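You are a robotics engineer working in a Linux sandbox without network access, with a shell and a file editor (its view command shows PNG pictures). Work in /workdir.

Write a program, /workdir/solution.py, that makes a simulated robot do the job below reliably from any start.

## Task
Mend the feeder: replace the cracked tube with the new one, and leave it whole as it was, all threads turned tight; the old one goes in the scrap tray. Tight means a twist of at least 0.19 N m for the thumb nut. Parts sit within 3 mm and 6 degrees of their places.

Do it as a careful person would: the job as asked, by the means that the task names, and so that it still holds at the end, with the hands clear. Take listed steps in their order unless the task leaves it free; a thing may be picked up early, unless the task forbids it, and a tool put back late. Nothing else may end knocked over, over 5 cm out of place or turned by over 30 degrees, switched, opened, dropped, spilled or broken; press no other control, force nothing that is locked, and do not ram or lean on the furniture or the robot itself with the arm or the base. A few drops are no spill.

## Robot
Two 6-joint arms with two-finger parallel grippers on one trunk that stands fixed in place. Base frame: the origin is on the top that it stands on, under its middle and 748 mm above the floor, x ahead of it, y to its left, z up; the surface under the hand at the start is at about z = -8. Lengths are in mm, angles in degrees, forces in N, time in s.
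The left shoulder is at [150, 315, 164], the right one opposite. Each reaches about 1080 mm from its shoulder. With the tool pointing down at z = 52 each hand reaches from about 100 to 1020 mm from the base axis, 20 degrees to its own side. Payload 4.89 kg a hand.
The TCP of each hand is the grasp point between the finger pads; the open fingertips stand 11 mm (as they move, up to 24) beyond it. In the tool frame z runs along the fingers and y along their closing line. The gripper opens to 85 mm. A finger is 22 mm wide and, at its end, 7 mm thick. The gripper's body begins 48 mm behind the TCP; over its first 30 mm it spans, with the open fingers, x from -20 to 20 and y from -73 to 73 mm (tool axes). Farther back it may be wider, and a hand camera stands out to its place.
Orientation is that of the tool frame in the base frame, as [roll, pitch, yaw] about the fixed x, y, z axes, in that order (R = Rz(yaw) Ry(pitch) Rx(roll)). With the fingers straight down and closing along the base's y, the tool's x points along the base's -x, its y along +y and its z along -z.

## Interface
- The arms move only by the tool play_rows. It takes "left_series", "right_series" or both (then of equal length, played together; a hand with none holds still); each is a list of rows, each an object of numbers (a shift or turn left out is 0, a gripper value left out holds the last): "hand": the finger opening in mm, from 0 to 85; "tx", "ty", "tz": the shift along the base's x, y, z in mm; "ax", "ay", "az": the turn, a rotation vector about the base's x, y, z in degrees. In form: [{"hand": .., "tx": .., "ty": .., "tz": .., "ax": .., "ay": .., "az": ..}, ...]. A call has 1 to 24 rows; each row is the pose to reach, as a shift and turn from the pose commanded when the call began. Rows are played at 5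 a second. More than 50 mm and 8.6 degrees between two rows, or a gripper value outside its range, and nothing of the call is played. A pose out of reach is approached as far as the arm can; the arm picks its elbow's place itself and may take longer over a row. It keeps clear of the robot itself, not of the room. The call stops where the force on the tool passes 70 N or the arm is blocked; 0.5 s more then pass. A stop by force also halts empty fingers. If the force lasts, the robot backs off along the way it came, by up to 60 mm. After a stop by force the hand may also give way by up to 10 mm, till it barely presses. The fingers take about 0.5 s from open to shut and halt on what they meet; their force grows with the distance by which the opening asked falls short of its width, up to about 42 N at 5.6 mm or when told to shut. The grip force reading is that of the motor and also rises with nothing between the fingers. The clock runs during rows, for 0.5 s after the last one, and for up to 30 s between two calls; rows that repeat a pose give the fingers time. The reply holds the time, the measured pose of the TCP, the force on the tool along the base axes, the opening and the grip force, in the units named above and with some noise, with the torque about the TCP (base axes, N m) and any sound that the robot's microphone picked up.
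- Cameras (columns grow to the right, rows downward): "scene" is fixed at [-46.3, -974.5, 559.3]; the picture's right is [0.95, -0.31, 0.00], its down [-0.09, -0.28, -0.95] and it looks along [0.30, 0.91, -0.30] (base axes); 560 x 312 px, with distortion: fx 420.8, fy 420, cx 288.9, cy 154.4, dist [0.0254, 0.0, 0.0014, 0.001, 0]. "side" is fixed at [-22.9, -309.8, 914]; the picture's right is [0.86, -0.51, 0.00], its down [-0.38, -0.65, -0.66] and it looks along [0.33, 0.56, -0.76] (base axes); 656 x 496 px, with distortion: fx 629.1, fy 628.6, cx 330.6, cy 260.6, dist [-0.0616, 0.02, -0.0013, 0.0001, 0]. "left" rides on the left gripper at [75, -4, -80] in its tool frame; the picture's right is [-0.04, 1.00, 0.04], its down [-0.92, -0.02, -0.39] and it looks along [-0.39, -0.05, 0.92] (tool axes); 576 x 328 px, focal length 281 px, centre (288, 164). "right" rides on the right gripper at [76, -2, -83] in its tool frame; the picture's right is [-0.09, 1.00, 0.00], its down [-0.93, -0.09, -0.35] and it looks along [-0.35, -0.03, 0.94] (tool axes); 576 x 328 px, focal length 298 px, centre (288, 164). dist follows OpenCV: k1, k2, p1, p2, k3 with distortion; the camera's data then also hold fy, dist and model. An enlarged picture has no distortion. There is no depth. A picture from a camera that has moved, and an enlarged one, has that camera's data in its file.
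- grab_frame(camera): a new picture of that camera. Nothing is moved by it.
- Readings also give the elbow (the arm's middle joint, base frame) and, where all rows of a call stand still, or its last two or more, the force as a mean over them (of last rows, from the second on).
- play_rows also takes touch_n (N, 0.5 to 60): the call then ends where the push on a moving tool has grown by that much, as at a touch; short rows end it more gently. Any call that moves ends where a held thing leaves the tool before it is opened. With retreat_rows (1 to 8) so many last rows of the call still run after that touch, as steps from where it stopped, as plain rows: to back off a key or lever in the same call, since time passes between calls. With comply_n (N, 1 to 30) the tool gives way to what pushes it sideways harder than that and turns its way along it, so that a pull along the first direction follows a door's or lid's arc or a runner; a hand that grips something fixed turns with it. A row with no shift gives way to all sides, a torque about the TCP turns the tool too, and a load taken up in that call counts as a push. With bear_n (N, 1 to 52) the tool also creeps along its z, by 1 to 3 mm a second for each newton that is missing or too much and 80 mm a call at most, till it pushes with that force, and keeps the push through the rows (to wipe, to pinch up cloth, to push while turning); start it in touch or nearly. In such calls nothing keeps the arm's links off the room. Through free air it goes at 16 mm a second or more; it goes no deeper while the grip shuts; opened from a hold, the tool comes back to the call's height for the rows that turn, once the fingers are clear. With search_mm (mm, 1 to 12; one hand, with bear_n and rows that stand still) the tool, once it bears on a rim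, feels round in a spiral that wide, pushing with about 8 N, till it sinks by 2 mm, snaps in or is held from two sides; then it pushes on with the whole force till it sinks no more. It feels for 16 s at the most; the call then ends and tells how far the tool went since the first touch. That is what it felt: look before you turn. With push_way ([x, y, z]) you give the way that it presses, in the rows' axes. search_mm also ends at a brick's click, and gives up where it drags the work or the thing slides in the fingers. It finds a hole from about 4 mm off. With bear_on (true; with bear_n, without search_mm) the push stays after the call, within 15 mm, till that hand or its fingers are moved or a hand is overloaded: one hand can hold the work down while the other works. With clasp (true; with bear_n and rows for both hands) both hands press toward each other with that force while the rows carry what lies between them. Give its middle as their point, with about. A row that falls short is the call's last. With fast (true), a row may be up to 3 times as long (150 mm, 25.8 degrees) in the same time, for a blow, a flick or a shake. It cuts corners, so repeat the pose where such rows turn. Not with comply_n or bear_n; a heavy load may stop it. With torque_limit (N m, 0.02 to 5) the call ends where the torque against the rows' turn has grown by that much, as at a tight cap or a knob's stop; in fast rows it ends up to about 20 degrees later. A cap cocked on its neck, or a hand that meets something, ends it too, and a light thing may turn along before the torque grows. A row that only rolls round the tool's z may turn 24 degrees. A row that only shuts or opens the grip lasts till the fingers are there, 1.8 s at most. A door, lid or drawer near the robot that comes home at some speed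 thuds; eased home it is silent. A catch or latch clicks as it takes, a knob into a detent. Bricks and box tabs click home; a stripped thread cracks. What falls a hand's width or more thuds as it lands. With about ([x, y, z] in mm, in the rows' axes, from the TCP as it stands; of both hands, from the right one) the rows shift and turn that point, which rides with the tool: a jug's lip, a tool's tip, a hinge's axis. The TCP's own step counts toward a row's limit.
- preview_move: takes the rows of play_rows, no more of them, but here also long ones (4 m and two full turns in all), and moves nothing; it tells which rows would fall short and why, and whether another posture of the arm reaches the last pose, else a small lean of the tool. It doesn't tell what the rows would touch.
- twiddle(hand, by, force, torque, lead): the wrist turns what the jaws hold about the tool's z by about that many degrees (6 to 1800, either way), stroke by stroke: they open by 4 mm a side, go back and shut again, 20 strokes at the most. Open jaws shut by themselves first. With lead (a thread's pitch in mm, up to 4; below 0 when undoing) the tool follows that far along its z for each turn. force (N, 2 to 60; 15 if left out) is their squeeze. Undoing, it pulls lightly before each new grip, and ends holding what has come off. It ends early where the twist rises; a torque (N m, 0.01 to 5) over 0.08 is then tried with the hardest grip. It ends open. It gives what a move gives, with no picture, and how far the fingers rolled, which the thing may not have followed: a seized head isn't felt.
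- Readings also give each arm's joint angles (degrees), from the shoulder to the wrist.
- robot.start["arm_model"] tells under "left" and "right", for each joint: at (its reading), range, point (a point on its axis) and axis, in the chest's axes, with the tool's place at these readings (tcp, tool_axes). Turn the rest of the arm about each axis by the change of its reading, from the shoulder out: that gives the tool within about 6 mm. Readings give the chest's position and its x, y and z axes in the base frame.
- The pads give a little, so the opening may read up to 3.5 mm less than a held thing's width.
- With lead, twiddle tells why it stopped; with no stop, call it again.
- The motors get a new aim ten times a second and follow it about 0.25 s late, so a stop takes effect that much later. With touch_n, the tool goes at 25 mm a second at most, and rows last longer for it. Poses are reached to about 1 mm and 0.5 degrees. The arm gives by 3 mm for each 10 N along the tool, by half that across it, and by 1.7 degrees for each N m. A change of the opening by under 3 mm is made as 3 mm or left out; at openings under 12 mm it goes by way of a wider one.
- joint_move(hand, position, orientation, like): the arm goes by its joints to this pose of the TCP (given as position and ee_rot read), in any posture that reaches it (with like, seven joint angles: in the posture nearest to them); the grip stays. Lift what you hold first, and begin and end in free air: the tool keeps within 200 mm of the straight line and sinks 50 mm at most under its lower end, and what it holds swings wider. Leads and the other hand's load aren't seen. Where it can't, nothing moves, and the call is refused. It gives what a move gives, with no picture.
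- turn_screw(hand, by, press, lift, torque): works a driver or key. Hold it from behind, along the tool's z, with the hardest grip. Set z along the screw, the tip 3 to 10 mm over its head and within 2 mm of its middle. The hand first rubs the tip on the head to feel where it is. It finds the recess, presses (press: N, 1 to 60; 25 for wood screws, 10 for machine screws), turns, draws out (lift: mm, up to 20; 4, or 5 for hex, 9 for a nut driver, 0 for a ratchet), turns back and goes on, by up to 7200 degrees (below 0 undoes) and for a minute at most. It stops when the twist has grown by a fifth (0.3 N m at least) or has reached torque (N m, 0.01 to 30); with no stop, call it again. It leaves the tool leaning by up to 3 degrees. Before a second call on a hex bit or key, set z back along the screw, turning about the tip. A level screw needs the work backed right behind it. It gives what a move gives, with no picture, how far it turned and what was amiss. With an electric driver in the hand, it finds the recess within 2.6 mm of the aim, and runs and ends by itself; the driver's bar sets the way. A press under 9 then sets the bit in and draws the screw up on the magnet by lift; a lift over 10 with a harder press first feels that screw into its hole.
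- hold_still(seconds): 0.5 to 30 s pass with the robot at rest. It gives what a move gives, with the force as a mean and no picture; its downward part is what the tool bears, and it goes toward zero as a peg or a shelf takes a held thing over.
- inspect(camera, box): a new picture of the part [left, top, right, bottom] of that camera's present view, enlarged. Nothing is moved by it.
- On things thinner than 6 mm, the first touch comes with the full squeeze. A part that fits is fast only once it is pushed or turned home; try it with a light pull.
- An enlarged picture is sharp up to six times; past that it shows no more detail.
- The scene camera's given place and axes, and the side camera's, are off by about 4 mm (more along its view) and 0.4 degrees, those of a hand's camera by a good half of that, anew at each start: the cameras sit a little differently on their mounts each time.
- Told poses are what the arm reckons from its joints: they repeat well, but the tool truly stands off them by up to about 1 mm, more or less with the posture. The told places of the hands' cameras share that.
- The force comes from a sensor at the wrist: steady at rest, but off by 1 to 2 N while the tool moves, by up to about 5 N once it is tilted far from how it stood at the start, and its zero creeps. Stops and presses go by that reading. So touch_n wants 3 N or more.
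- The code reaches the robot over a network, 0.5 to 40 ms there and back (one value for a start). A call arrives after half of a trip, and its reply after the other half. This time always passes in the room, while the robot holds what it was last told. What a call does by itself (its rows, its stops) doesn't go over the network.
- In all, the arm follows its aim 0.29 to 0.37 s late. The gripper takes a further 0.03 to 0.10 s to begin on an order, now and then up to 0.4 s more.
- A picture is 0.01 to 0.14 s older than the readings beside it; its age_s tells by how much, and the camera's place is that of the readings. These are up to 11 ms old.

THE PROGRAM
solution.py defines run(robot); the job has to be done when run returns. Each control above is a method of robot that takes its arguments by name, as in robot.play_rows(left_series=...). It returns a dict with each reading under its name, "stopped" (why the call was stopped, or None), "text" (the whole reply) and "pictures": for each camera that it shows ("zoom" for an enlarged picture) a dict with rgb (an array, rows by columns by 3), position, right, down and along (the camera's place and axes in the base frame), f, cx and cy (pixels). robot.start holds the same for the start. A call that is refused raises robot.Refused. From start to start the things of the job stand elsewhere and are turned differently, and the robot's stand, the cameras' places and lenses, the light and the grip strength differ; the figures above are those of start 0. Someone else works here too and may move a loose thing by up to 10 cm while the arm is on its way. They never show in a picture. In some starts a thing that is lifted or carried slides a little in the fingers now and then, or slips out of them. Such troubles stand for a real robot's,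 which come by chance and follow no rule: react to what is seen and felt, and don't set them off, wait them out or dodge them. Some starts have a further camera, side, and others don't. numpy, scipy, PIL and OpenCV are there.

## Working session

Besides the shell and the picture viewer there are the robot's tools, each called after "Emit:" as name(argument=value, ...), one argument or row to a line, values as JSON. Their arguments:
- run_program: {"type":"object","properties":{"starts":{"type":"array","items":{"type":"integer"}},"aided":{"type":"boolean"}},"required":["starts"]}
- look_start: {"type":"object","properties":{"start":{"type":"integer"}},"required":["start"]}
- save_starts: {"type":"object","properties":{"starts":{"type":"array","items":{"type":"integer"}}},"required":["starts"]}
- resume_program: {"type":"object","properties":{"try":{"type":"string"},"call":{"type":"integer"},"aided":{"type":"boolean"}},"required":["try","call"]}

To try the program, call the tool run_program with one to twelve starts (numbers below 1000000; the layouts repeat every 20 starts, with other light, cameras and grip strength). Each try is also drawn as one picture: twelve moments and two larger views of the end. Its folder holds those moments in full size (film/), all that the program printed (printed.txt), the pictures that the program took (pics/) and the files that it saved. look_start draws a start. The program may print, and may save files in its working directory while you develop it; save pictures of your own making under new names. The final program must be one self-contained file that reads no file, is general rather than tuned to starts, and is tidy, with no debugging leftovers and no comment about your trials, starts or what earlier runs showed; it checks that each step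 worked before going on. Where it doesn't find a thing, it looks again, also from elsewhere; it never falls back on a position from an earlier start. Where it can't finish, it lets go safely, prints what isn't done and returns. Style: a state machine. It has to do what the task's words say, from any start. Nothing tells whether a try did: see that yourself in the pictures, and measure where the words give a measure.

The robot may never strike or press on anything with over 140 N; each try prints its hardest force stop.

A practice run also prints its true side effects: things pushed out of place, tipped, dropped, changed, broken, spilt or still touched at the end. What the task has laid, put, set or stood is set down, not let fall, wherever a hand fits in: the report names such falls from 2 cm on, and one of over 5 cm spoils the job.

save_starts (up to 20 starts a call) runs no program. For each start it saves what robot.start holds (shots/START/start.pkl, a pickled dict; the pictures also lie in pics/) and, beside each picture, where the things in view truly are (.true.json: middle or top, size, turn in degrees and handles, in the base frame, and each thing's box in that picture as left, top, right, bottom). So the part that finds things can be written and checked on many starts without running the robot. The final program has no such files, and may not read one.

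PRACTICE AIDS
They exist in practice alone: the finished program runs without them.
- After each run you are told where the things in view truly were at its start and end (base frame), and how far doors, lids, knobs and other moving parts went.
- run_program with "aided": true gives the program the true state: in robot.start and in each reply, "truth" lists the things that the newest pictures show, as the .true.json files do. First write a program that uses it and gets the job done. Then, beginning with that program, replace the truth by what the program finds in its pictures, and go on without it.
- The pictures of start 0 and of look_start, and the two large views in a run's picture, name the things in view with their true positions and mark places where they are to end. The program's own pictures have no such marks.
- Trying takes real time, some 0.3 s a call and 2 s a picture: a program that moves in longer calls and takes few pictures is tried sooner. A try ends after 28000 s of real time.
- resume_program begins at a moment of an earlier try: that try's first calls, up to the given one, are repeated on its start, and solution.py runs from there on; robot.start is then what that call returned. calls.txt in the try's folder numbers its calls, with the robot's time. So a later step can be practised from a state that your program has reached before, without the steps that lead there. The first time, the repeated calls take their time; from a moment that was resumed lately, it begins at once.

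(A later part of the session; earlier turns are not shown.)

```bash
cd /workdir; mkdir -p dev; cat > dev/common.py <<'E'
import json,glob,pickle,numpy as np
def truth(s):
    T={}
    for f in glob.glob(f'/workdir/shots/{s}/pics/*.true.json'):
        for t in json.load(open(f))['things']:
            T[t['name']+('_top' if 'top' in t else '')]=t
    return T
def start(s): return pickle.load(open(f'/workdir/shots/{s}/start.pkl','rb'))
E
cd dev; python3 -c "
from common import *
for s in range(20):
    T=truth(s); d=start(s)
    g=lambda n:(T[n]['centre'][:2],T[n]['yaw']) if n in T else None
    print(s,len(d['pictures']),'dish',g('feeder dish'),T['feeder dish']['size'][2],T['feeder dish']['foot_top_z'][0],'ct',T.get('cracked tube',{}).get('foot_top_z'),'new',g('new tube'),T['new tube']['tilt'],T['new tube']['size'][2],'tray',g('scrap tray'),'leaf',g('leaflet'),'cart',g('bird seed carton'), [k for k in T if k not in ['feeder dish','cracked tube','new tube','scrap tray','leaflet','bird seed carton','scrap tray_top','short tube','thumb nut','perch collar','feeder roof']])
"
python3 -c "
from common import *
import cv2
for cam in ['side','scene','left','right']:
    ims=[cv2.resize(start(s)['pictures'][cam]['rgb'],(480,360 if cam=='side' else 272)) for s in range(20)]
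    M=np.vstack([np.hstack(ims[i*4:i*4+4]) for i in range(5)])
    cv2.imwrite(f'm_{cam}.png',M[...,::-1])
"
```

```text
0 4 dish ([209.0, 158.0], -110.0) 171.0 -8.0 ct [8.0, 64.0] new ([308.0, -21.0], 160.0) 0 56.0 tray ([228.0, 362.0], -82.0) leaf ([489.0, 49.0], -77.0) cart ([477.0, 613.0], -46.0) []
1 4 dish ([215.0, 56.0], -78.0) 171.0 -8.0 ct [8.0, 64.0] new ([372.0, 28.0], 136.0) 0 56.0 tray ([336.0, 388.0], -113.0) leaf ([554.0, 138.0], -94.0) cart ([621.0, 558.0], -30.0) []
2 4 dish ([188.0, 71.0], -66.0) 171.0 -2.0 ct [14.0, 70.0] new ([95.0, -111.0], -108.0) 0 56.0 tray ([231.0, 313.0], -85.0) leaf ([498.0, -67.0], -85.0) cart ([509.0, 544.0], -33.0) []
3 4 dish ([350.0, -131.0], -58.0) 175.0 0.0 ct [17.0, 74.0] new ([390.0, -275.0], 86.0) 0 57.0 tray ([347.0, 152.0], -83.0) leaf ([600.0, -175.0], -100.0) cart ([637.0, 333.0], -109.0) []
4 4 dish ([233.0, 80.0], -97.0) 186.0 -1.0 ct [17.0, 78.0] new ([269.0, -98.0], -154.0) 0 61.0 tray None leaf ([522.0, -90.0], -94.0) cart ([697.0, 491.0], -85.0) []
5 4 dish ([303.0, -107.0], -17.0) 189.0 -9.0 ct [10.0, 71.0] new ([273.0, -274.0], -50.0) 0 62.0 tray None leaf ([567.0, 29.0], -80.0) cart None []
6 4 dish ([305.0, 54.0], -92.0) 196.0 -2.0 ct [17.0, 81.0] new ([291.0, -103.0], -154.0) 0 64.0 tray None leaf ([570.0, 53.0], -80.0) cart ([603.0, 427.0], 105.0) []
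7 4 dish ([232.0, -166.0], -90.0) 173.0 -6.0 ct [11.0, 68.0] new ([18.0, -237.0], 74.0) 0 57.0 tray None leaf ([470.0, -133.0], -110.0) cart ([604.0, 234.0], -48.0) []
8 4 dish ([253.0, 155.0], -124.0) 182.0 -4.0 ct [14.0, 73.0] new ([208.0, -33.0], 84.0) 0 59.0 tray ([346.0, 361.0], -102.0) leaf ([520.0, -46.0], -108.0) cart ([713.0, 507.0], -146.0) []
9 4 dish ([272.0, -60.0], -102.0) 170.0 -7.0 ct [10.0, 66.0] new ([192.0, -200.0], 110.0) 0 56.0 tray ([351.0, 146.0], -81.0) leaf ([616.0, -84.0], -80.0) cart None []
10 4 dish ([185.0, 264.0], -90.0) 172.0 -4.0 ct [13.0, 70.0] new ([183.0, 24.0], -73.0) 0 56.0 tray None leaf ([516.0, 112.0], -94.0) cart None []
11 4 dish ([346.0, -65.0], -143.0) 182.0 -2.0 ct [15.0, 75.0] new ([246.0, -275.0], -136.0) 0 59.0 tray None leaf ([568.0, 64.0], -73.0) cart None []
12 4 dish ([303.0, -14.0], -81.0) 174.0 -2.0 ct [15.0, 72.0] new ([280.0, -199.0], 98.0) 0 57.0 tray None leaf ([554.0, 57.0], -94.0) cart ([628.0, 501.0], -92.0) []
13 4 dish ([225.0, 90.0], -82.0) 171.0 -6.0 ct [11.0, 67.0] new ([372.0, 34.0], 40.0) 0 56.0 tray None leaf ([578.0, 54.0], -90.0) cart ([625.0, 542.0], -57.0) []
14 4 dish ([319.0, 84.0], -74.0) 188.0 -8.0 ct [10.0, 72.0] new ([251.0, -93.0], 100.0) 0 61.0 tray None leaf ([599.0, 157.0], -82.0) cart ([626.0, 619.0], -98.0) []
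15 4 dish ([302.0, 149.0], -73.0) 172.0 -8.0 ct [8.0, 65.0] new ([229.0, -25.0], 68.0) 0 56.0 tray ([318.0, 486.0], -104.0) leaf ([572.0, 164.0], -92.0) cart ([564.0, 654.0], -19.0) []
16 4 dish ([277.0, 120.0], -112.0) 190.0 0.0 ct [18.0, 80.0] new ([258.0, -85.0], 97.0) 0 62.0 tray None leaf ([568.0, 198.0], -84.0) cart ([566.0, 656.0], -100.0) []
17 4 dish ([251.0, -163.0], -27.0) 182.0 -4.0 ct [14.0, 73.0] new ([92.0, -212.0], -126.0) 0 59.0 tray None leaf ([570.0, -223.0], -84.0) cart None []
18 4 dish ([218.0, 151.0], -101.0) 193.0 -6.0 ct [13.0, 76.0] new ([210.0, -50.0], 38.0) 0 63.0 tray None leaf ([517.0, 161.0], -87.0) cart ([563.0, 525.0], 144.0) []
19 4 dish ([298.0, -19.0], -82.0) 178.0 -5.0 ct [12.0, 70.0] new ([352.0, -344.0], 67.0) 0 58.0 tray None leaf ([551.0, -142.0], -84.0) cart ([542.0, 383.0], -34.0) []
```

View /workdir/dev/m_side.png

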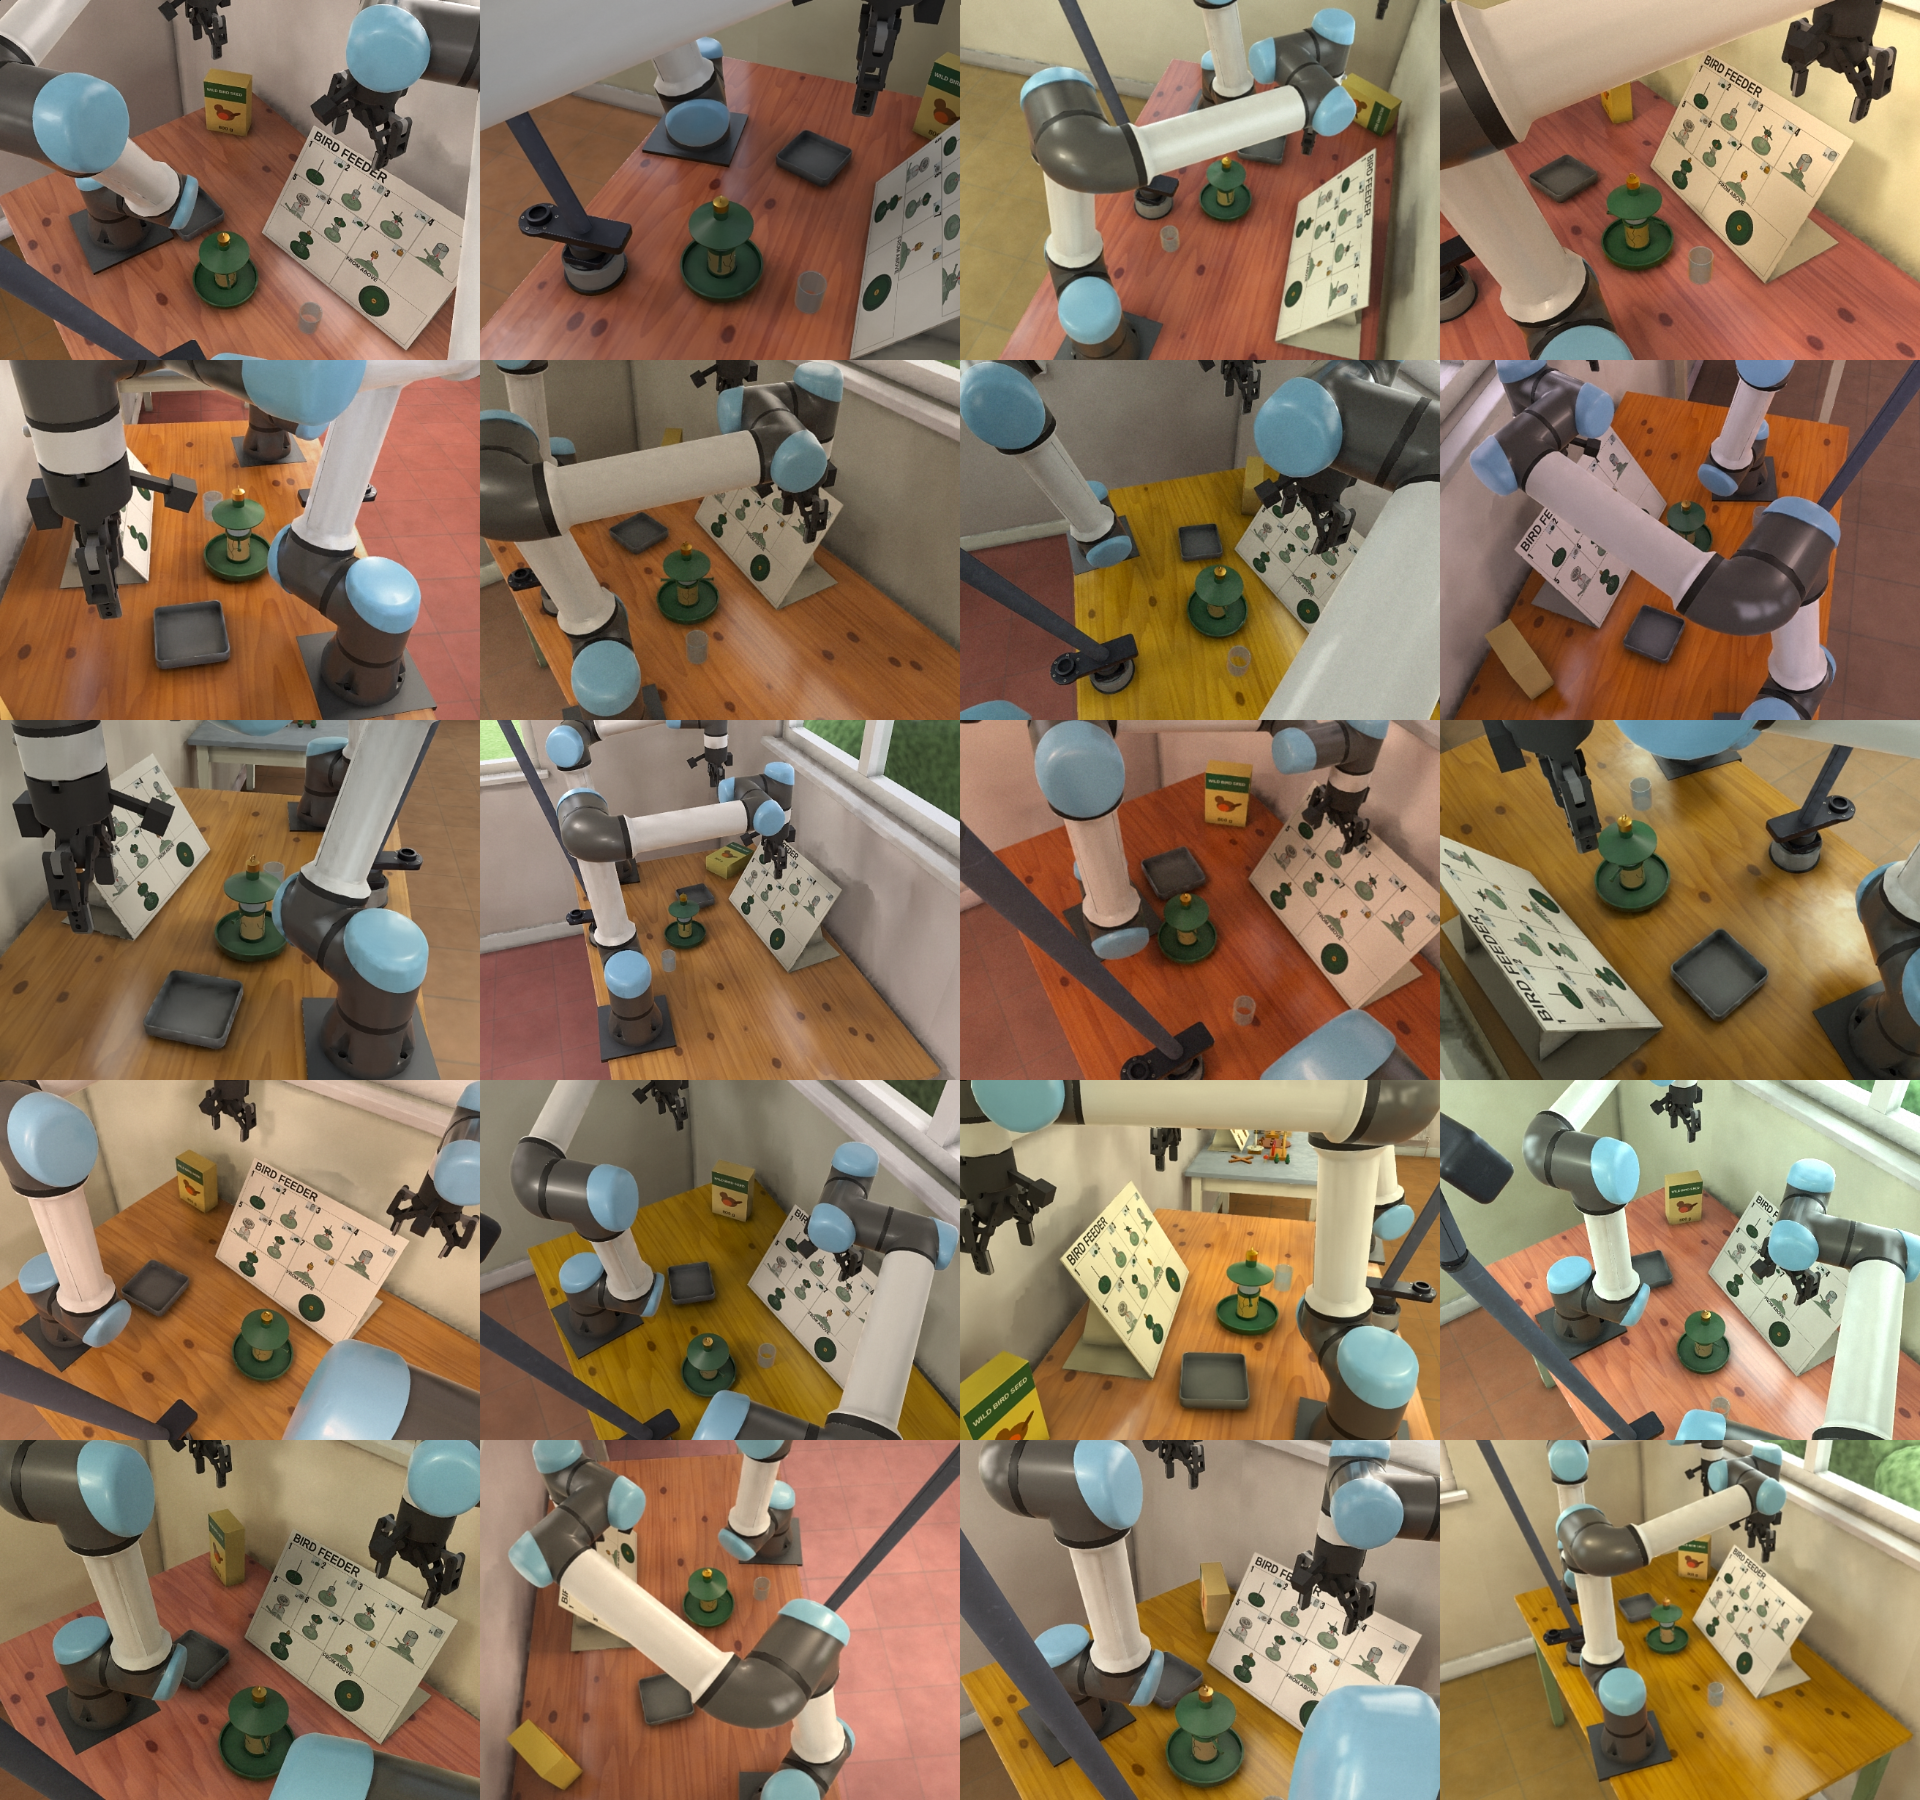

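View /workdir/dev/m_scene.png

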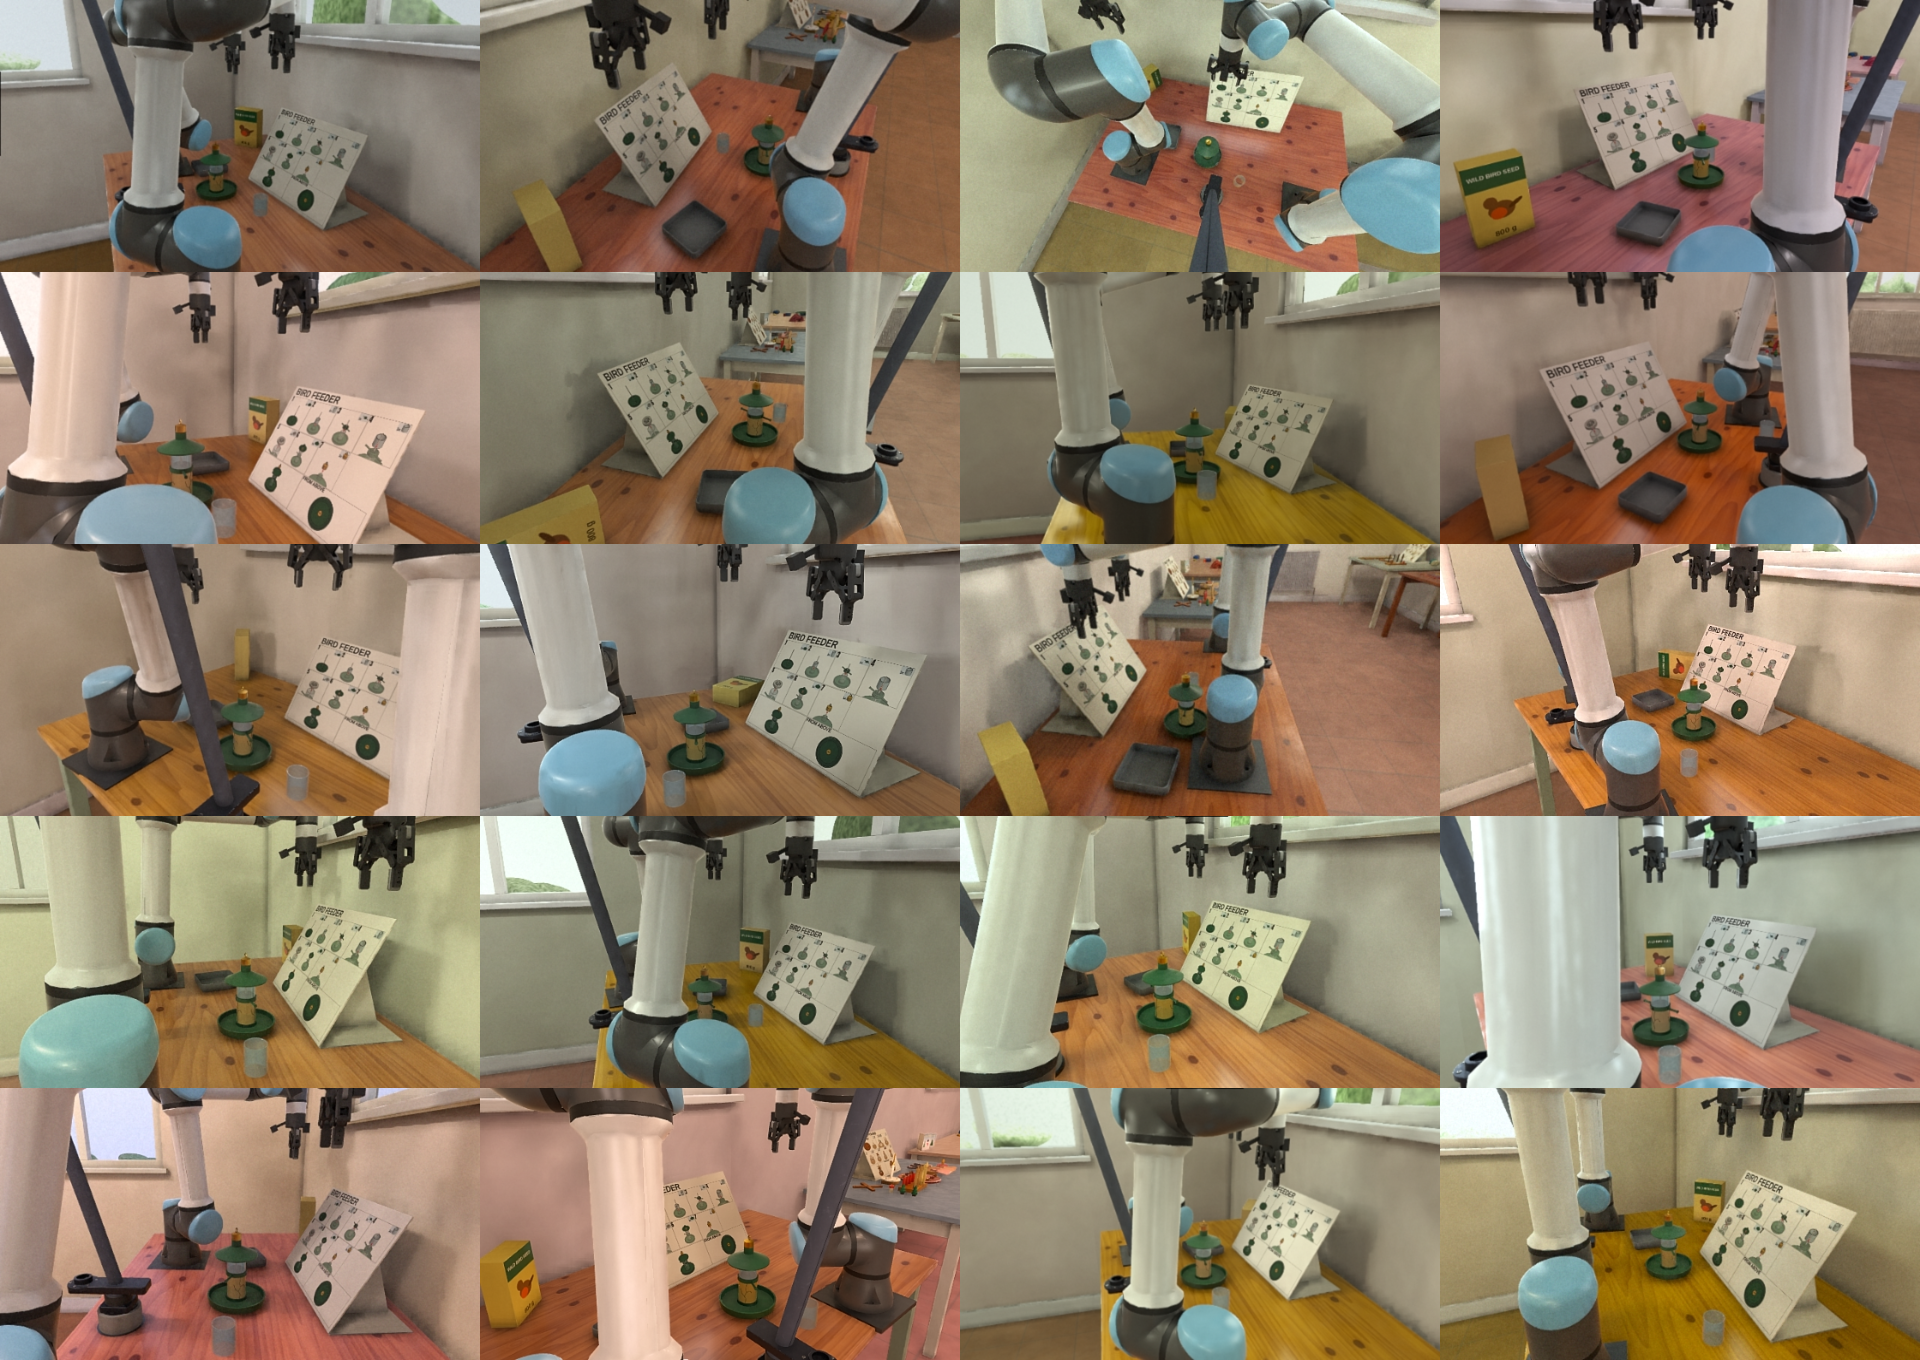

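```bash
cd /workdir; cat > dev/lib0.py <<'E'
import numpy as np, pickle, cv2
from scipy.spatial.transform import Rotation as Rot
def rpy(a): return Rot.from_euler('xyz',a,degrees=True).as_matrix()
def down(yaw=0,tilt=0):
    return Rot.from_euler('z',yaw,degrees=True).as_matrix()@Rot.from_euler('y',-tilt,degrees=True).as_matrix()@np.diag([-1.,1,-1])
class B:
    def __init__(s,robot):
        s.r=robot; s.last=dict(robot.start); s.n=0; s.log=[]
    def up(s,rep):
        s.last.update(rep); return rep
    def pose(s,h): return np.array(s.last[h+'_position'],float), rpy(s.last[h+'_ee_rot'])
    def move(s,h,p=None,R=None,hand=None,step=40,astep=8,**kw):
        p0,R0=s.pose(h)
        p=p0 if p is None else np.array(p,float); R=R0 if R is None else R
        rv=Rot.from_matrix(R@R0.T).as_rotvec(degrees=True); d=p-p0
        n=int(max(1,np.ceil(np.linalg.norm(d)/step),np.ceil(np.linalg.norm(rv)/astep)))
        done=0
        while done<n:
            k=min(24,n-done); rows=[]
            for i in range(1,k+1):
                row=dict(zip(['tx','ty','tz','ax','ay','az'],map(float,np.r_[d*i/n,rv*i/n])))
                if hand is not None: row['hand']=hand
                rows.append(row)
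            rep=s.up(s.r.play_rows(**{h+'_series':rows},**kw)); done+=k
            if rep['stopped']: print('STOP',rep['stopped']); break
        return rep
    def snap(s,cam,name,box=None):
        rep=s.r.grab_frame(camera=cam) if box is None else s.r.inspect(camera=cam,box=[int(b) for b in box])
        pic=list(rep['pictures'].values())[0]
        pickle.dump(dict(pic=pic,truth=rep.get('truth')),open(name+'.pkl','wb'))
        cv2.imwrite(name+'.png',pic['rgb'][...,::-1])
        s.rep=rep
        return pic
def proj(pic,P):
    d=np.asarray(P,float)-pic['position']; z=d@pic['along']
    return np.stack([pic['cx']+pic['f']*(d@pic['right'])/z,pic['cy']+pic['f']*(d@pic['down'])/z],-1)
E
cat dev/lib0.py > solution.py; cat >> solution.py <<'E'
def run(robot):
    b=B(robot)
    print(robot.start['truth'])
    b.snap('side','leaf',[358,173,656,480])
    print(b.rep['text'], b.rep.keys(), {k:(v if k!='rgb' else v.shape) for k,v in b.rep['pictures']['zoom'].items()})
    b.snap('side','feed',[250,305,370,435])
    b.snap('scene','feed2',[215,150,290,240])
    F=np.array([209,158,100.])
    rep=b.move('right',[300,0,330],down(90))
    print(rep['text'], rep.keys(), rep['pictures'].keys())
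    for i,(p,t) in enumerate([([209,130,260],0),([209,60,230],30),([209,20,140],55)]):
        rep=b.move('right',p,down(90,t))
        print(rep['text'])
        pic=b.snap('right',f'v{i}')
        u,v=proj(pic,F)
        b.snap('right',f'z{i}',[max(0,u-130),max(0,v-130),u+130,min(327,v+130)])
        print({k:(v if k!='rgb' else v.shape) for k,v in b.rep['pictures']['zoom'].items()})
E
```

```text
(no output)
```

Emit:
run_program(
  starts=[0],
  aided=true,
)

```text
start 0: the program ran to its end; ended at 8 s after 13 calls; force stops 0; side effects: none; picture: runs/002_start0/film.png
truly, at the start (base frame, mm): feeder dish middle [209.0, 158.0, 77.0], turned -110.0 degrees; new tube middle [308.0, -21.0, 20.0], turned 160.0 degrees; perch collar middle [209.0, 158.0, 69.0], turned -110.0 degrees; short tube middle [209.0, 158.0, 93.0], turned -110.0 degrees; feeder roof middle [209.0, 158.0, 132.0], turned -110.0 degrees; thumb nut middle [209.0, 158.0, 166.0], turned -110.0 degrees; cracked tube middle [209.0, 158.0, 36.0], turned -110.0 degrees; scrap tray top [228.0, 362.0, -4.0], turned -82.0 degrees; bird seed carton middle [477.0, 613.0, 80.0], turned -46.0 degrees; leaflet middle [489.0, 49.0, 122.0], turned -77.0 degrees; scrap tray middle [228.0, 362.0, 6.0], turned -82.0 degrees
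truly, at the end (base frame, mm): feeder dish middle [209.0, 158.0, 77.0], turned -110.0 degrees; new tube middle [308.0, -21.0, 20.0], turned 160.0 degrees; perch collar middle [209.0, 158.0, 69.0], turned -110.0 degrees; short tube middle [209.0, 158.0, 93.0], turned -110.0 degrees; top ring middle [209.0, 158.0, 113.0], turned -110.0 degrees; feeder roof middle [209.0, 158.0, 132.0], turned -110.0 degrees; thumb nut middle [209.0, 158.0, 166.0], turned -110.0 degrees; cracked tube middle [209.0, 158.0, 36.0], turned -110.0 degrees; scrap tray top [228.0, 362.0, -4.0], turned -82.0 degrees; leaflet middle [489.0, 49.0, 122.0], turned -77.0 degrees; bird seed carton middle [477.0, 613.0, 80.0], turned -46.0 degrees; scrap tray middle [228.0, 362.0, 6.0], turned -82.0 degrees
0, 92.4, 101.9, 90.1, -28.9]
right_elbow: [88.0, -355.0, 582.9]
right joints allow a turn about the tool's z of: [200.0, -140.0]
chest position: [0.0, -0.0, 164.0]
chest axes: [[1.0, 0.0, 0.0], [0.0, 1.0, 0.0], [0.0, 0.0, 1.0]]
{'position': array([209. ,  54.2, 343.2]), 'right': array([-9.962e-01,  8.760e-02, -3.000e-04]), 'down': array([0.082 , 0.9325, 0.3518]), 'along': array([ 0.0311,  0.3504, -0.9361]), 'f': 376.1, 'cx': 275.4, 'cy': 148.9, 'age_s': 0.026, 'rgb': (328, 576, 3)}
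clock: 6.3
left_position: [368.3, 508.0, 361.5]
left_ee_rot: [-180.0, 0.1, 180.0]
left_contact_force: [-0.2, 0.2, 0.0]
left_moment: [-0.02, -0.02, 0.0]
left_finger_gap: 85.3
left_finger_force: 0.2
left_joint angles: [-40.7, -27.5, 0.0, 108.3, 80.9, 90.0, -40.7]
left_elbow: [-84.0, 287.0, 541.2]
right_position: [209.1, 60.5, 230.8]
right_ee_rot: [-179.8, 30.1, -89.9]
right_contact_force: [-1.3, 0.0, 0.1]
right_moment: [0.0, -0.14, -0.08]
right_finger_gap: 85.3
right_finger_force: 0.1
right_joint angles: [47.4, -10.1, 0.0, 127.7, 140.9, 70.3, -38.5]
right_elbow: [4.0, -469.9, 581.9]
right joints allow a turn about the tool's z of: [210.0, -130.0]
chest position: [0.0, -0.0, 164.0]
chest axes: [[1.0, -0.0001, 0.0], [0.0001, 1.0, 0.0], [0.0, 0.0, 1.0]]
{'position': array([209.8, -47.4, 264.3]), 'right': array([-0.9958,  0.081 ,  0.043 ]), 'down': array([0.0845, 0.6295, 0.7724]), 'along': array([ 0.0356,  0.7728, -0.6337]), 'f': 376.1, 'cx': 274.1, 'cy': 161.5, 'age_s': 0.018, 'rgb': (328, 576, 3)}
clock: 7.9
left_position: [368.3, 508.1, 361.5]
left_ee_rot: [-180.0, 0.1, 180.0]
left_contact_force: [-0.2, 0.1, -0.3]
left_moment: [-0.01, -0.03, 0.0]
left_finger_gap: 85.3
left_finger_force: 0.0
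left_joint angles: [-40.7, -27.5, 0.0, 108.3, 80.9, 89.9, -40.7]
left_elbow: [-84.0, 287.0, 541.2]
right_position: [209.6, 19.6, 139.9]
right_ee_rot: [179.6, 55.0, -90.6]
right_contact_force: [-1.9, 0.5, -0.2]
right_moment: [-0.06, -0.12, -0.19]
right_finger_gap: 85.3
right_finger_force: 0.0
right_joint angles: [30.1, 4.3, 0.0, 155.3, 195.2, 44.9, -44.4]
right_elbow: [84.0, -398.0, 588.0]
right joints allow a turn about the tool's z of: [220.0, -130.0]
chest position: [0.0, -0.0, 164.0]
chest axes: [[1.0, 0.0, 0.0], [0.0, 1.0, 0.0], [0.0, 0.0, 1.0]]
{'position': array([209.7, -92.4, 125.2]), 'right': array([-0.9952,  0.0558,  0.0805]), 'down': array([0.0918, 0.2455, 0.965 ]), 'along': array([ 0.0341,  0.9678, -0.2494]), 'f': 392.7, 'cx': 268.2, 'cy': 113.3, 'age_s': 0.032, 'rgb': (328, 576, 3)}
```

```bash
cd /workdir; ls -R runs/002_start0 | head -60; cat runs/002_start0/printed.txt | head -70; cat runs/002_start0/calls.txt
```

```text
runs/002_start0:
calls.txt
feed.pkl
feed.png
feed2.pkl
feed2.png
film
film.png
leaf.pkl
leaf.png
pics
printed.txt
solution.py
v0.pkl
v0.png
v1.pkl
v1.png
v2.pkl
v2.png
z0.pkl
z0.png
z1.pkl
z1.png
z2.pkl
z2.png

runs/002_start0/film:
00_0s.png
01_0s.png
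02_0s.png
03_6s.png
04_6s.png
05_6s.png
06_6s.png
07_6s.png
08_6s.png
09_8s.png
10_8s.png
11_8s.png

runs/002_start0/pics:
000_left.json
000_left.png
000_right.json
000_right.png
000_scene.json
000_scene.png
000_side.json
000_side.png
001_zoom.json
001_zoom.png
002_zoom.json
002_zoom.png
003_zoom.json
003_zoom.png
006_right.json
006_right.png
007_zoom.json
007_zoom.png
010_right.json
[{'name': 'feeder dish', 'centre': [209.0, 158.0, 77.0], 'size': [145.0, 142.0, 171.0], 'yaw': -110.0, 'tilt': 0, 'foot_top_z': [-8.0, 163.0]}, {'name': 'new tube', 'centre': [308.0, -21.0, 20.0], 'size': [48.0, 47.0, 56.0], 'yaw': 160.0, 'tilt': 0, 'foot_top_z': [-8.0, 48.0]}, {'name': 'perch collar', 'centre': [209.0, 158.0, 69.0], 'size': [119.0, 52.0, 21.0], 'yaw': -110.0, 'tilt': 0, 'foot_top_z': [59.0, 79.0]}, {'name': 'short tube', 'centre': [209.0, 158.0, 93.0], 'size': [48.0, 47.0, 39.0], 'yaw': -110.0, 'tilt': 0, 'foot_top_z': [73.0, 113.0]}, {'name': 'feeder roof', 'centre': [209.0, 158.0, 132.0], 'size': [104.0, 104.0, 39.0], 'yaw': -110.0, 'tilt': 0, 'foot_top_z': [113.0, 152.0]}, {'name': 'thumb nut', 'centre': [209.0, 158.0, 166.0], 'size': [24.0, 24.0, 28.0], 'yaw': -110.0, 'tilt': 0, 'foot_top_z': [152.0, 180.0]}, {'name': 'cracked tube', 'centre': [209.0, 158.0, 36.0], 'size': [48.0, 47.0, 56.0], 'yaw': -110.0, 'tilt': 0, 'foot_top_z': [8.0, 64.0]}, {'name': 'scrap tray', 'top': [228.0, 362.0, -4.0], 'size': [108.0, 108.0], 'yaw': -82.0}, {'name': 'bird seed carton', 'centre': [477.0, 613.0, 80.0], 'size': [121.0, 64.0, 177.0], 'yaw': -46.0, 'tilt': 0, 'foot_top_z': [-8.0, 168.0]}, {'name': 'leaflet', 'centre': [489.0, 49.0, 122.0], 'size': [413.0, 189.0, 261.0], 'yaw': -77.0, 'tilt': 0, 'foot_top_z': [-8.0, 253.0]}, {'name': 'scrap tray', 'centre': [228.0, 362.0, 6.0], 'size':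 [121.0, 121.0, 29.0], 'yaw': -82.0, 'tilt': 0, 'foot_top_z': [-8.0, 20.0]}]
1.60 times; it has an f, cx and cy of its own dict_keys(['stopped', 'text', '1.60 times; it has an f, cx and cy of its own', 'truth', 'pictures']) {'position': array([ -22.9, -309.8,  914. ]), 'right': array([ 0.8615, -0.5077,  0.    ]), 'down': array([-0.3836, -0.6509, -0.6551]), 'along': array([ 0.3326,  0.5644, -0.7555]), 'f': 1005.7, 'cx': 98.4, 'cy': 141.9, 'age_s': 0.033, 'rgb': (502, 656, 3)}
clock: 3.2
left_position: [368.3, 508.2, 361.5]
left_ee_rot: [-180.0, 0.1, 180.0]
left_contact_force: [-0.4, 0.1, 0.2]
left_moment: [-0.01, -0.05, 0.0]
left_finger_gap: 85.3
left_finger_force: 0.0
left_joint angles: [-40.7, -27.5, 0.0, 108.3, 80.9, 90.0, -40.7]
left_elbow: [-84.0, 287.0, 541.2]
right_position: [300.5, -0.2, 329.8]
right_ee_rot: [179.8, 0.0, -90.2]
right_contact_force: [-0.1, 0.0, 0.6]
right_moment: [-0.01, 0.01, 0.0]
right_finger_gap: 85.3
right_finger_force: 0.0
right_joint angles: [44.1, -3.5, 0.0, 95.9, 92.2, 89.9, -45.8]
right_elbow: [36.0, -432.9, 587.9]
right joints allow a turn about the tool's z of: [220.0, -130.0]
chest position: [0.0, -0.0, 164.0]
chest axes: [[1.0, 0.0, 0.0], [0.0, 1.0, 0.0], [0.0, 0.0, 1.0]] dict_keys(['stopped', 'text', 'clock', 'left_position', 'left_ee_rot', 'left_contact_force', 'left_moment', 'left_finger_gap', 'left_finger_force', 'left_joint angles', 'left_elbow', 'right_position', 'right_ee_rot', 'right_contact_force', 'right_moment', 'right_finger_gap', 'right_finger_force', 'right_joint angles', 'right_elbow', "right joints allow a turn about the tool's z of", 'chest position', 'chest axes', 'truth', 'pictures']) dict_keys([])
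clock: 4.8
left_position: [368.2, 508.3, 361.5]
left_ee_rot: [-180.0, 0.1, 180.0]
left_contact_force: [-0.2, 0.4, 0.1]
left_moment: [-0.06, -0.03, 0.0]
left_finger_gap: 85.3
left_finger_force: 0.1
left_joint angles: [-40.7, -27.5, 0.0, 108.3, 80.9, 90.0, -40.7]
left_elbow: [-84.0, 287.0, 541.2]
right_position: [207.9, 130.4, 260.1]
right_ee_rot: [-179.9, -0.1, -89.7]
right_contact_force: [-0.4, -0.3, 0.3]
right_moment: [0.04, -0.04, 0.03]
right_finger_gap: 85.3
right_finger_force: 0.3
right_joint angles: [61.4, 9.6, 0.0, 92.4, 101.9, 90.1, -28.9]
right_elbow: [88.0, -355.0, 582.9]
right joints allow a turn about the tool's z of: [200.0, -140.0]
chest position: [0.0, -0.0, 164.0]
chest axes: [[1.0, 0.0, 0.0], [0.0, 1.0, 0.0], [0.0, 0.0, 1.0]]
{'position': array([209. ,  54.2, 343.2]), 'right': array([-9.962e-01,  8.760e-02, -3.000e-04]), 'down': array([0.082 , 0.9325, 0.3518]), 'along': array([ 0.0311,  0.3504, -0.9361]), 'f': 376.1, 'cx': 275.4, 'cy': 148.9, 'age_s': 0.026, 'rgb': (328, 576, 3)}
clock: 6.3
left_position: [368.3, 508.0, 361.5]
left_ee_rot: [-180.0, 0.1, 180.0]
left_contact_force: [-0.2, 0.2, 0.0]
left_moment: [-0.02, -0.02, 0.0]
left_finger_gap: 85.3
left_finger_force: 0.2
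left_joint angles: [-40.7, -27.5, 0.0, 108.3, 80.9, 90.0, -40.7]
left_elbow: [-84.0, 287.0, 541.2]
right_position: [209.1, 60.5, 230.8]
right_ee_rot: [-179.8, 30.1, -89.9]
right_contact_force: [-1.3, 0.0, 0.1]
right_moment: [0.0, -0.14, -0.08]
right_finger_gap: 85.3
right_finger_force: 0.1
right_joint angles: [47.4, -10.1, 0.0, 127.7, 140.9, 70.3, -38.5]
right_elbow: [4.0, -469.9, 581.9]
right joints allow a turn about the tool's z of: [210.0, -130.0]
chest position: [0.0, -0.0, 164.0]
chest axes: [[1.0, -0.0001, 0.0], [0.0001, 1.0, 0.0], [0.0, 0.0, 1.0]]
{'position': array([209.8, -47.4, 264.3]), 'right': array([-0.9958,  0.081 ,  0.043 ]), 'down': array([0.0845, 0.6295, 0.7724]), 'along': array([ 0.0356,  0.7728, -0.6337]), 'f': 376.1, 'cx': 274.1, 'cy': 161.5, 'age_s': 0.018, 'rgb': (328, 576, 3)}
clock: 7.9
left_position: [368.3, 508.1, 361.5]
left_ee_rot: [-180.0, 0.1, 180.0]
left_contact_force: [-0.2, 0.1, -0.3]
left_moment: [-0.01, -0.03, 0.0]
left_finger_gap: 85.3
1 0.0 s inspect
2 0.1 s inspect
3 0.1 s inspect
4 3.2 s play_rows
5 4.8 s play_rows
6 4.8 s grab_frame
7 4.9 s inspect
8 6.3 s play_rows
9 6.4 s grab_frame
10 6.4 s inspect
11 7.9 s play_rows
12 7.9 s grab_frame
13 7.9 s inspect
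```

View /workdir/runs/002_start0/film.png

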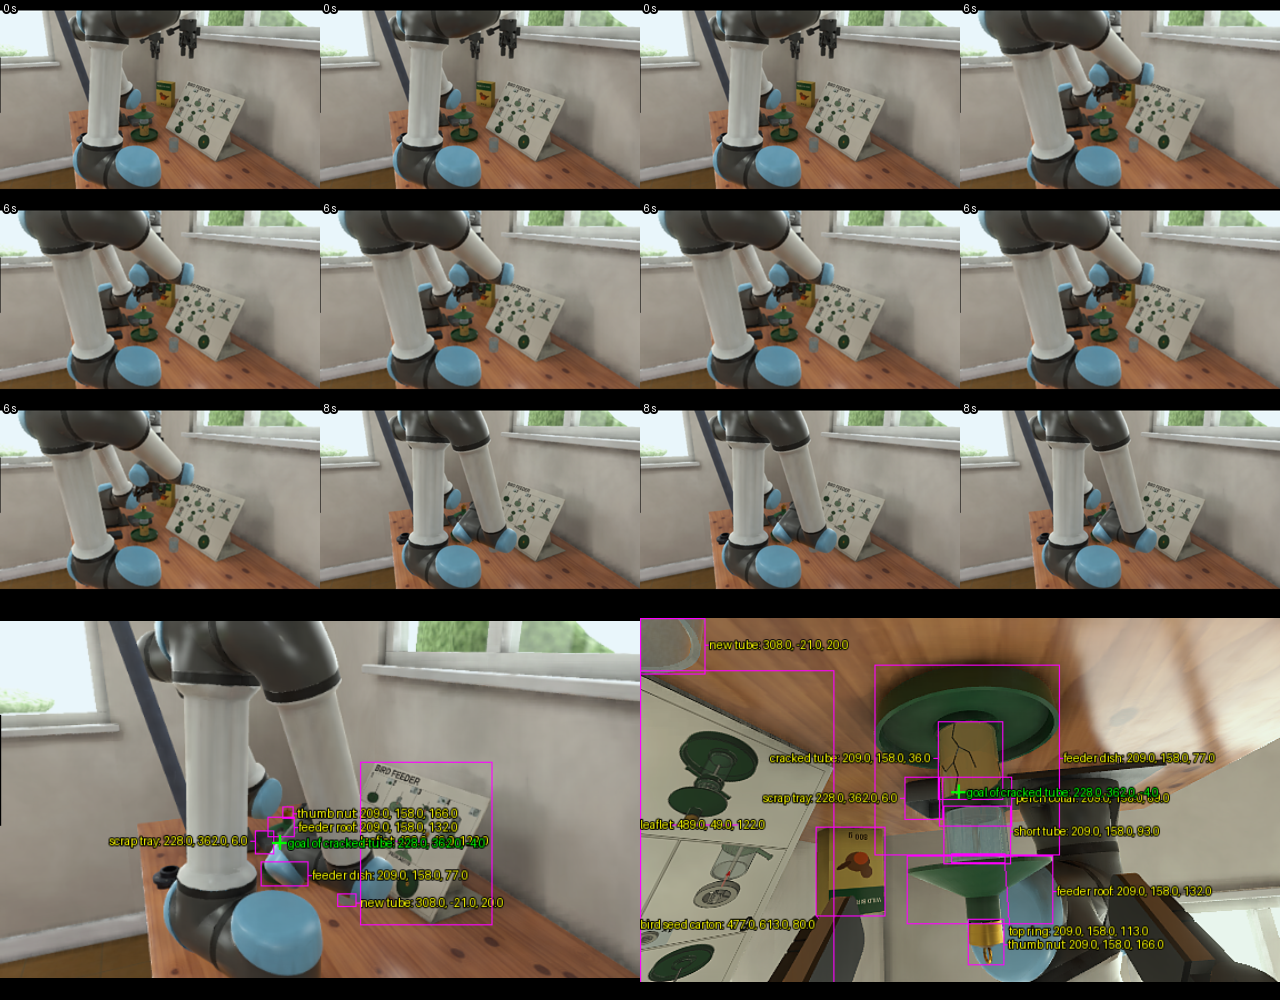

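```bash
cd /workdir/runs/002_start0; python3 -c "
import cv2,numpy as np
a=[cv2.imread(f'z{i}.png')[::-1,::-1] for i in range(3)]
M=np.vstack([cv2.resize(x,None,fx=1.8,fy=1.8,interpolation=cv2.INTER_CUBIC) for x in a])
cv2.imwrite('/workdir/dev/t.png',M)
import pickle
print(pickle.load(open('v2.pkl','rb'))['truth'])"
```

```text
[{'name': 'feeder dish', 'centre': [209.0, 158.0, 77.0], 'size': [145.0, 142.0, 171.0], 'yaw': -110.0, 'tilt': 0, 'foot_top_z': [-8.0, 163.0]}, {'name': 'new tube', 'centre': [308.0, -21.0, 20.0], 'size': [48.0, 47.0, 56.0], 'yaw': 160.0, 'tilt': 0, 'foot_top_z': [-8.0, 48.0]}, {'name': 'perch collar', 'centre': [209.0, 158.0, 69.0], 'size': [119.0, 52.0, 21.0], 'yaw': -110.0, 'tilt': 0, 'foot_top_z': [59.0, 79.0]}, {'name': 'short tube', 'centre': [209.0, 158.0, 93.0], 'size': [48.0, 47.0, 39.0], 'yaw': -110.0, 'tilt': 0, 'foot_top_z': [73.0, 113.0]}, {'name': 'top ring', 'centre': [209.0, 158.0, 113.0], 'size': [52.0, 52.0, 13.0], 'yaw': -110.0, 'tilt': 0, 'foot_top_z': [107.0, 120.0]}, {'name': 'feeder roof', 'centre': [209.0, 158.0, 132.0], 'size': [104.0, 104.0, 39.0], 'yaw': -110.0, 'tilt': 0, 'foot_top_z': [113.0, 152.0]}, {'name': 'thumb nut', 'centre': [209.0, 158.0, 166.0], 'size': [24.0, 24.0, 28.0], 'yaw': -110.0, 'tilt': 0, 'foot_top_z': [152.0, 180.0]}, {'name': 'cracked tube', 'centre': [209.0, 158.0, 36.0], 'size': [48.0, 47.0, 56.0], 'yaw': -110.0, 'tilt': 0, 'foot_top_z': [8.0, 64.0]}, {'name': 'scrap tray', 'top': [228.0, 362.0, -4.0], 'size': [108.0, 108.0], 'yaw': -82.0}, {'name': 'leaflet', 'centre': [489.0, 49.0, 122.0], 'size': [413.0, 189.0, 261.0], 'yaw': -77.0, 'tilt': 0, 'foot_top_z': [-8.0, 253.0]}, {'name': 'bird seed carton', 'centre': [477.0, 613.0, 80.0], 'size': [121.0, 64.0, 177.0], 'yaw': -46.0, 'tilt': 0, 'foot_top_z':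 [-8.0, 168.0]}, {'name': 'scrap tray', 'centre': [228.0, 362.0, 6.0], 'size': [121.0, 121.0, 29.0], 'yaw': -82.0, 'tilt': 0, 'foot_top_z': [-8.0, 20.0]}]
```

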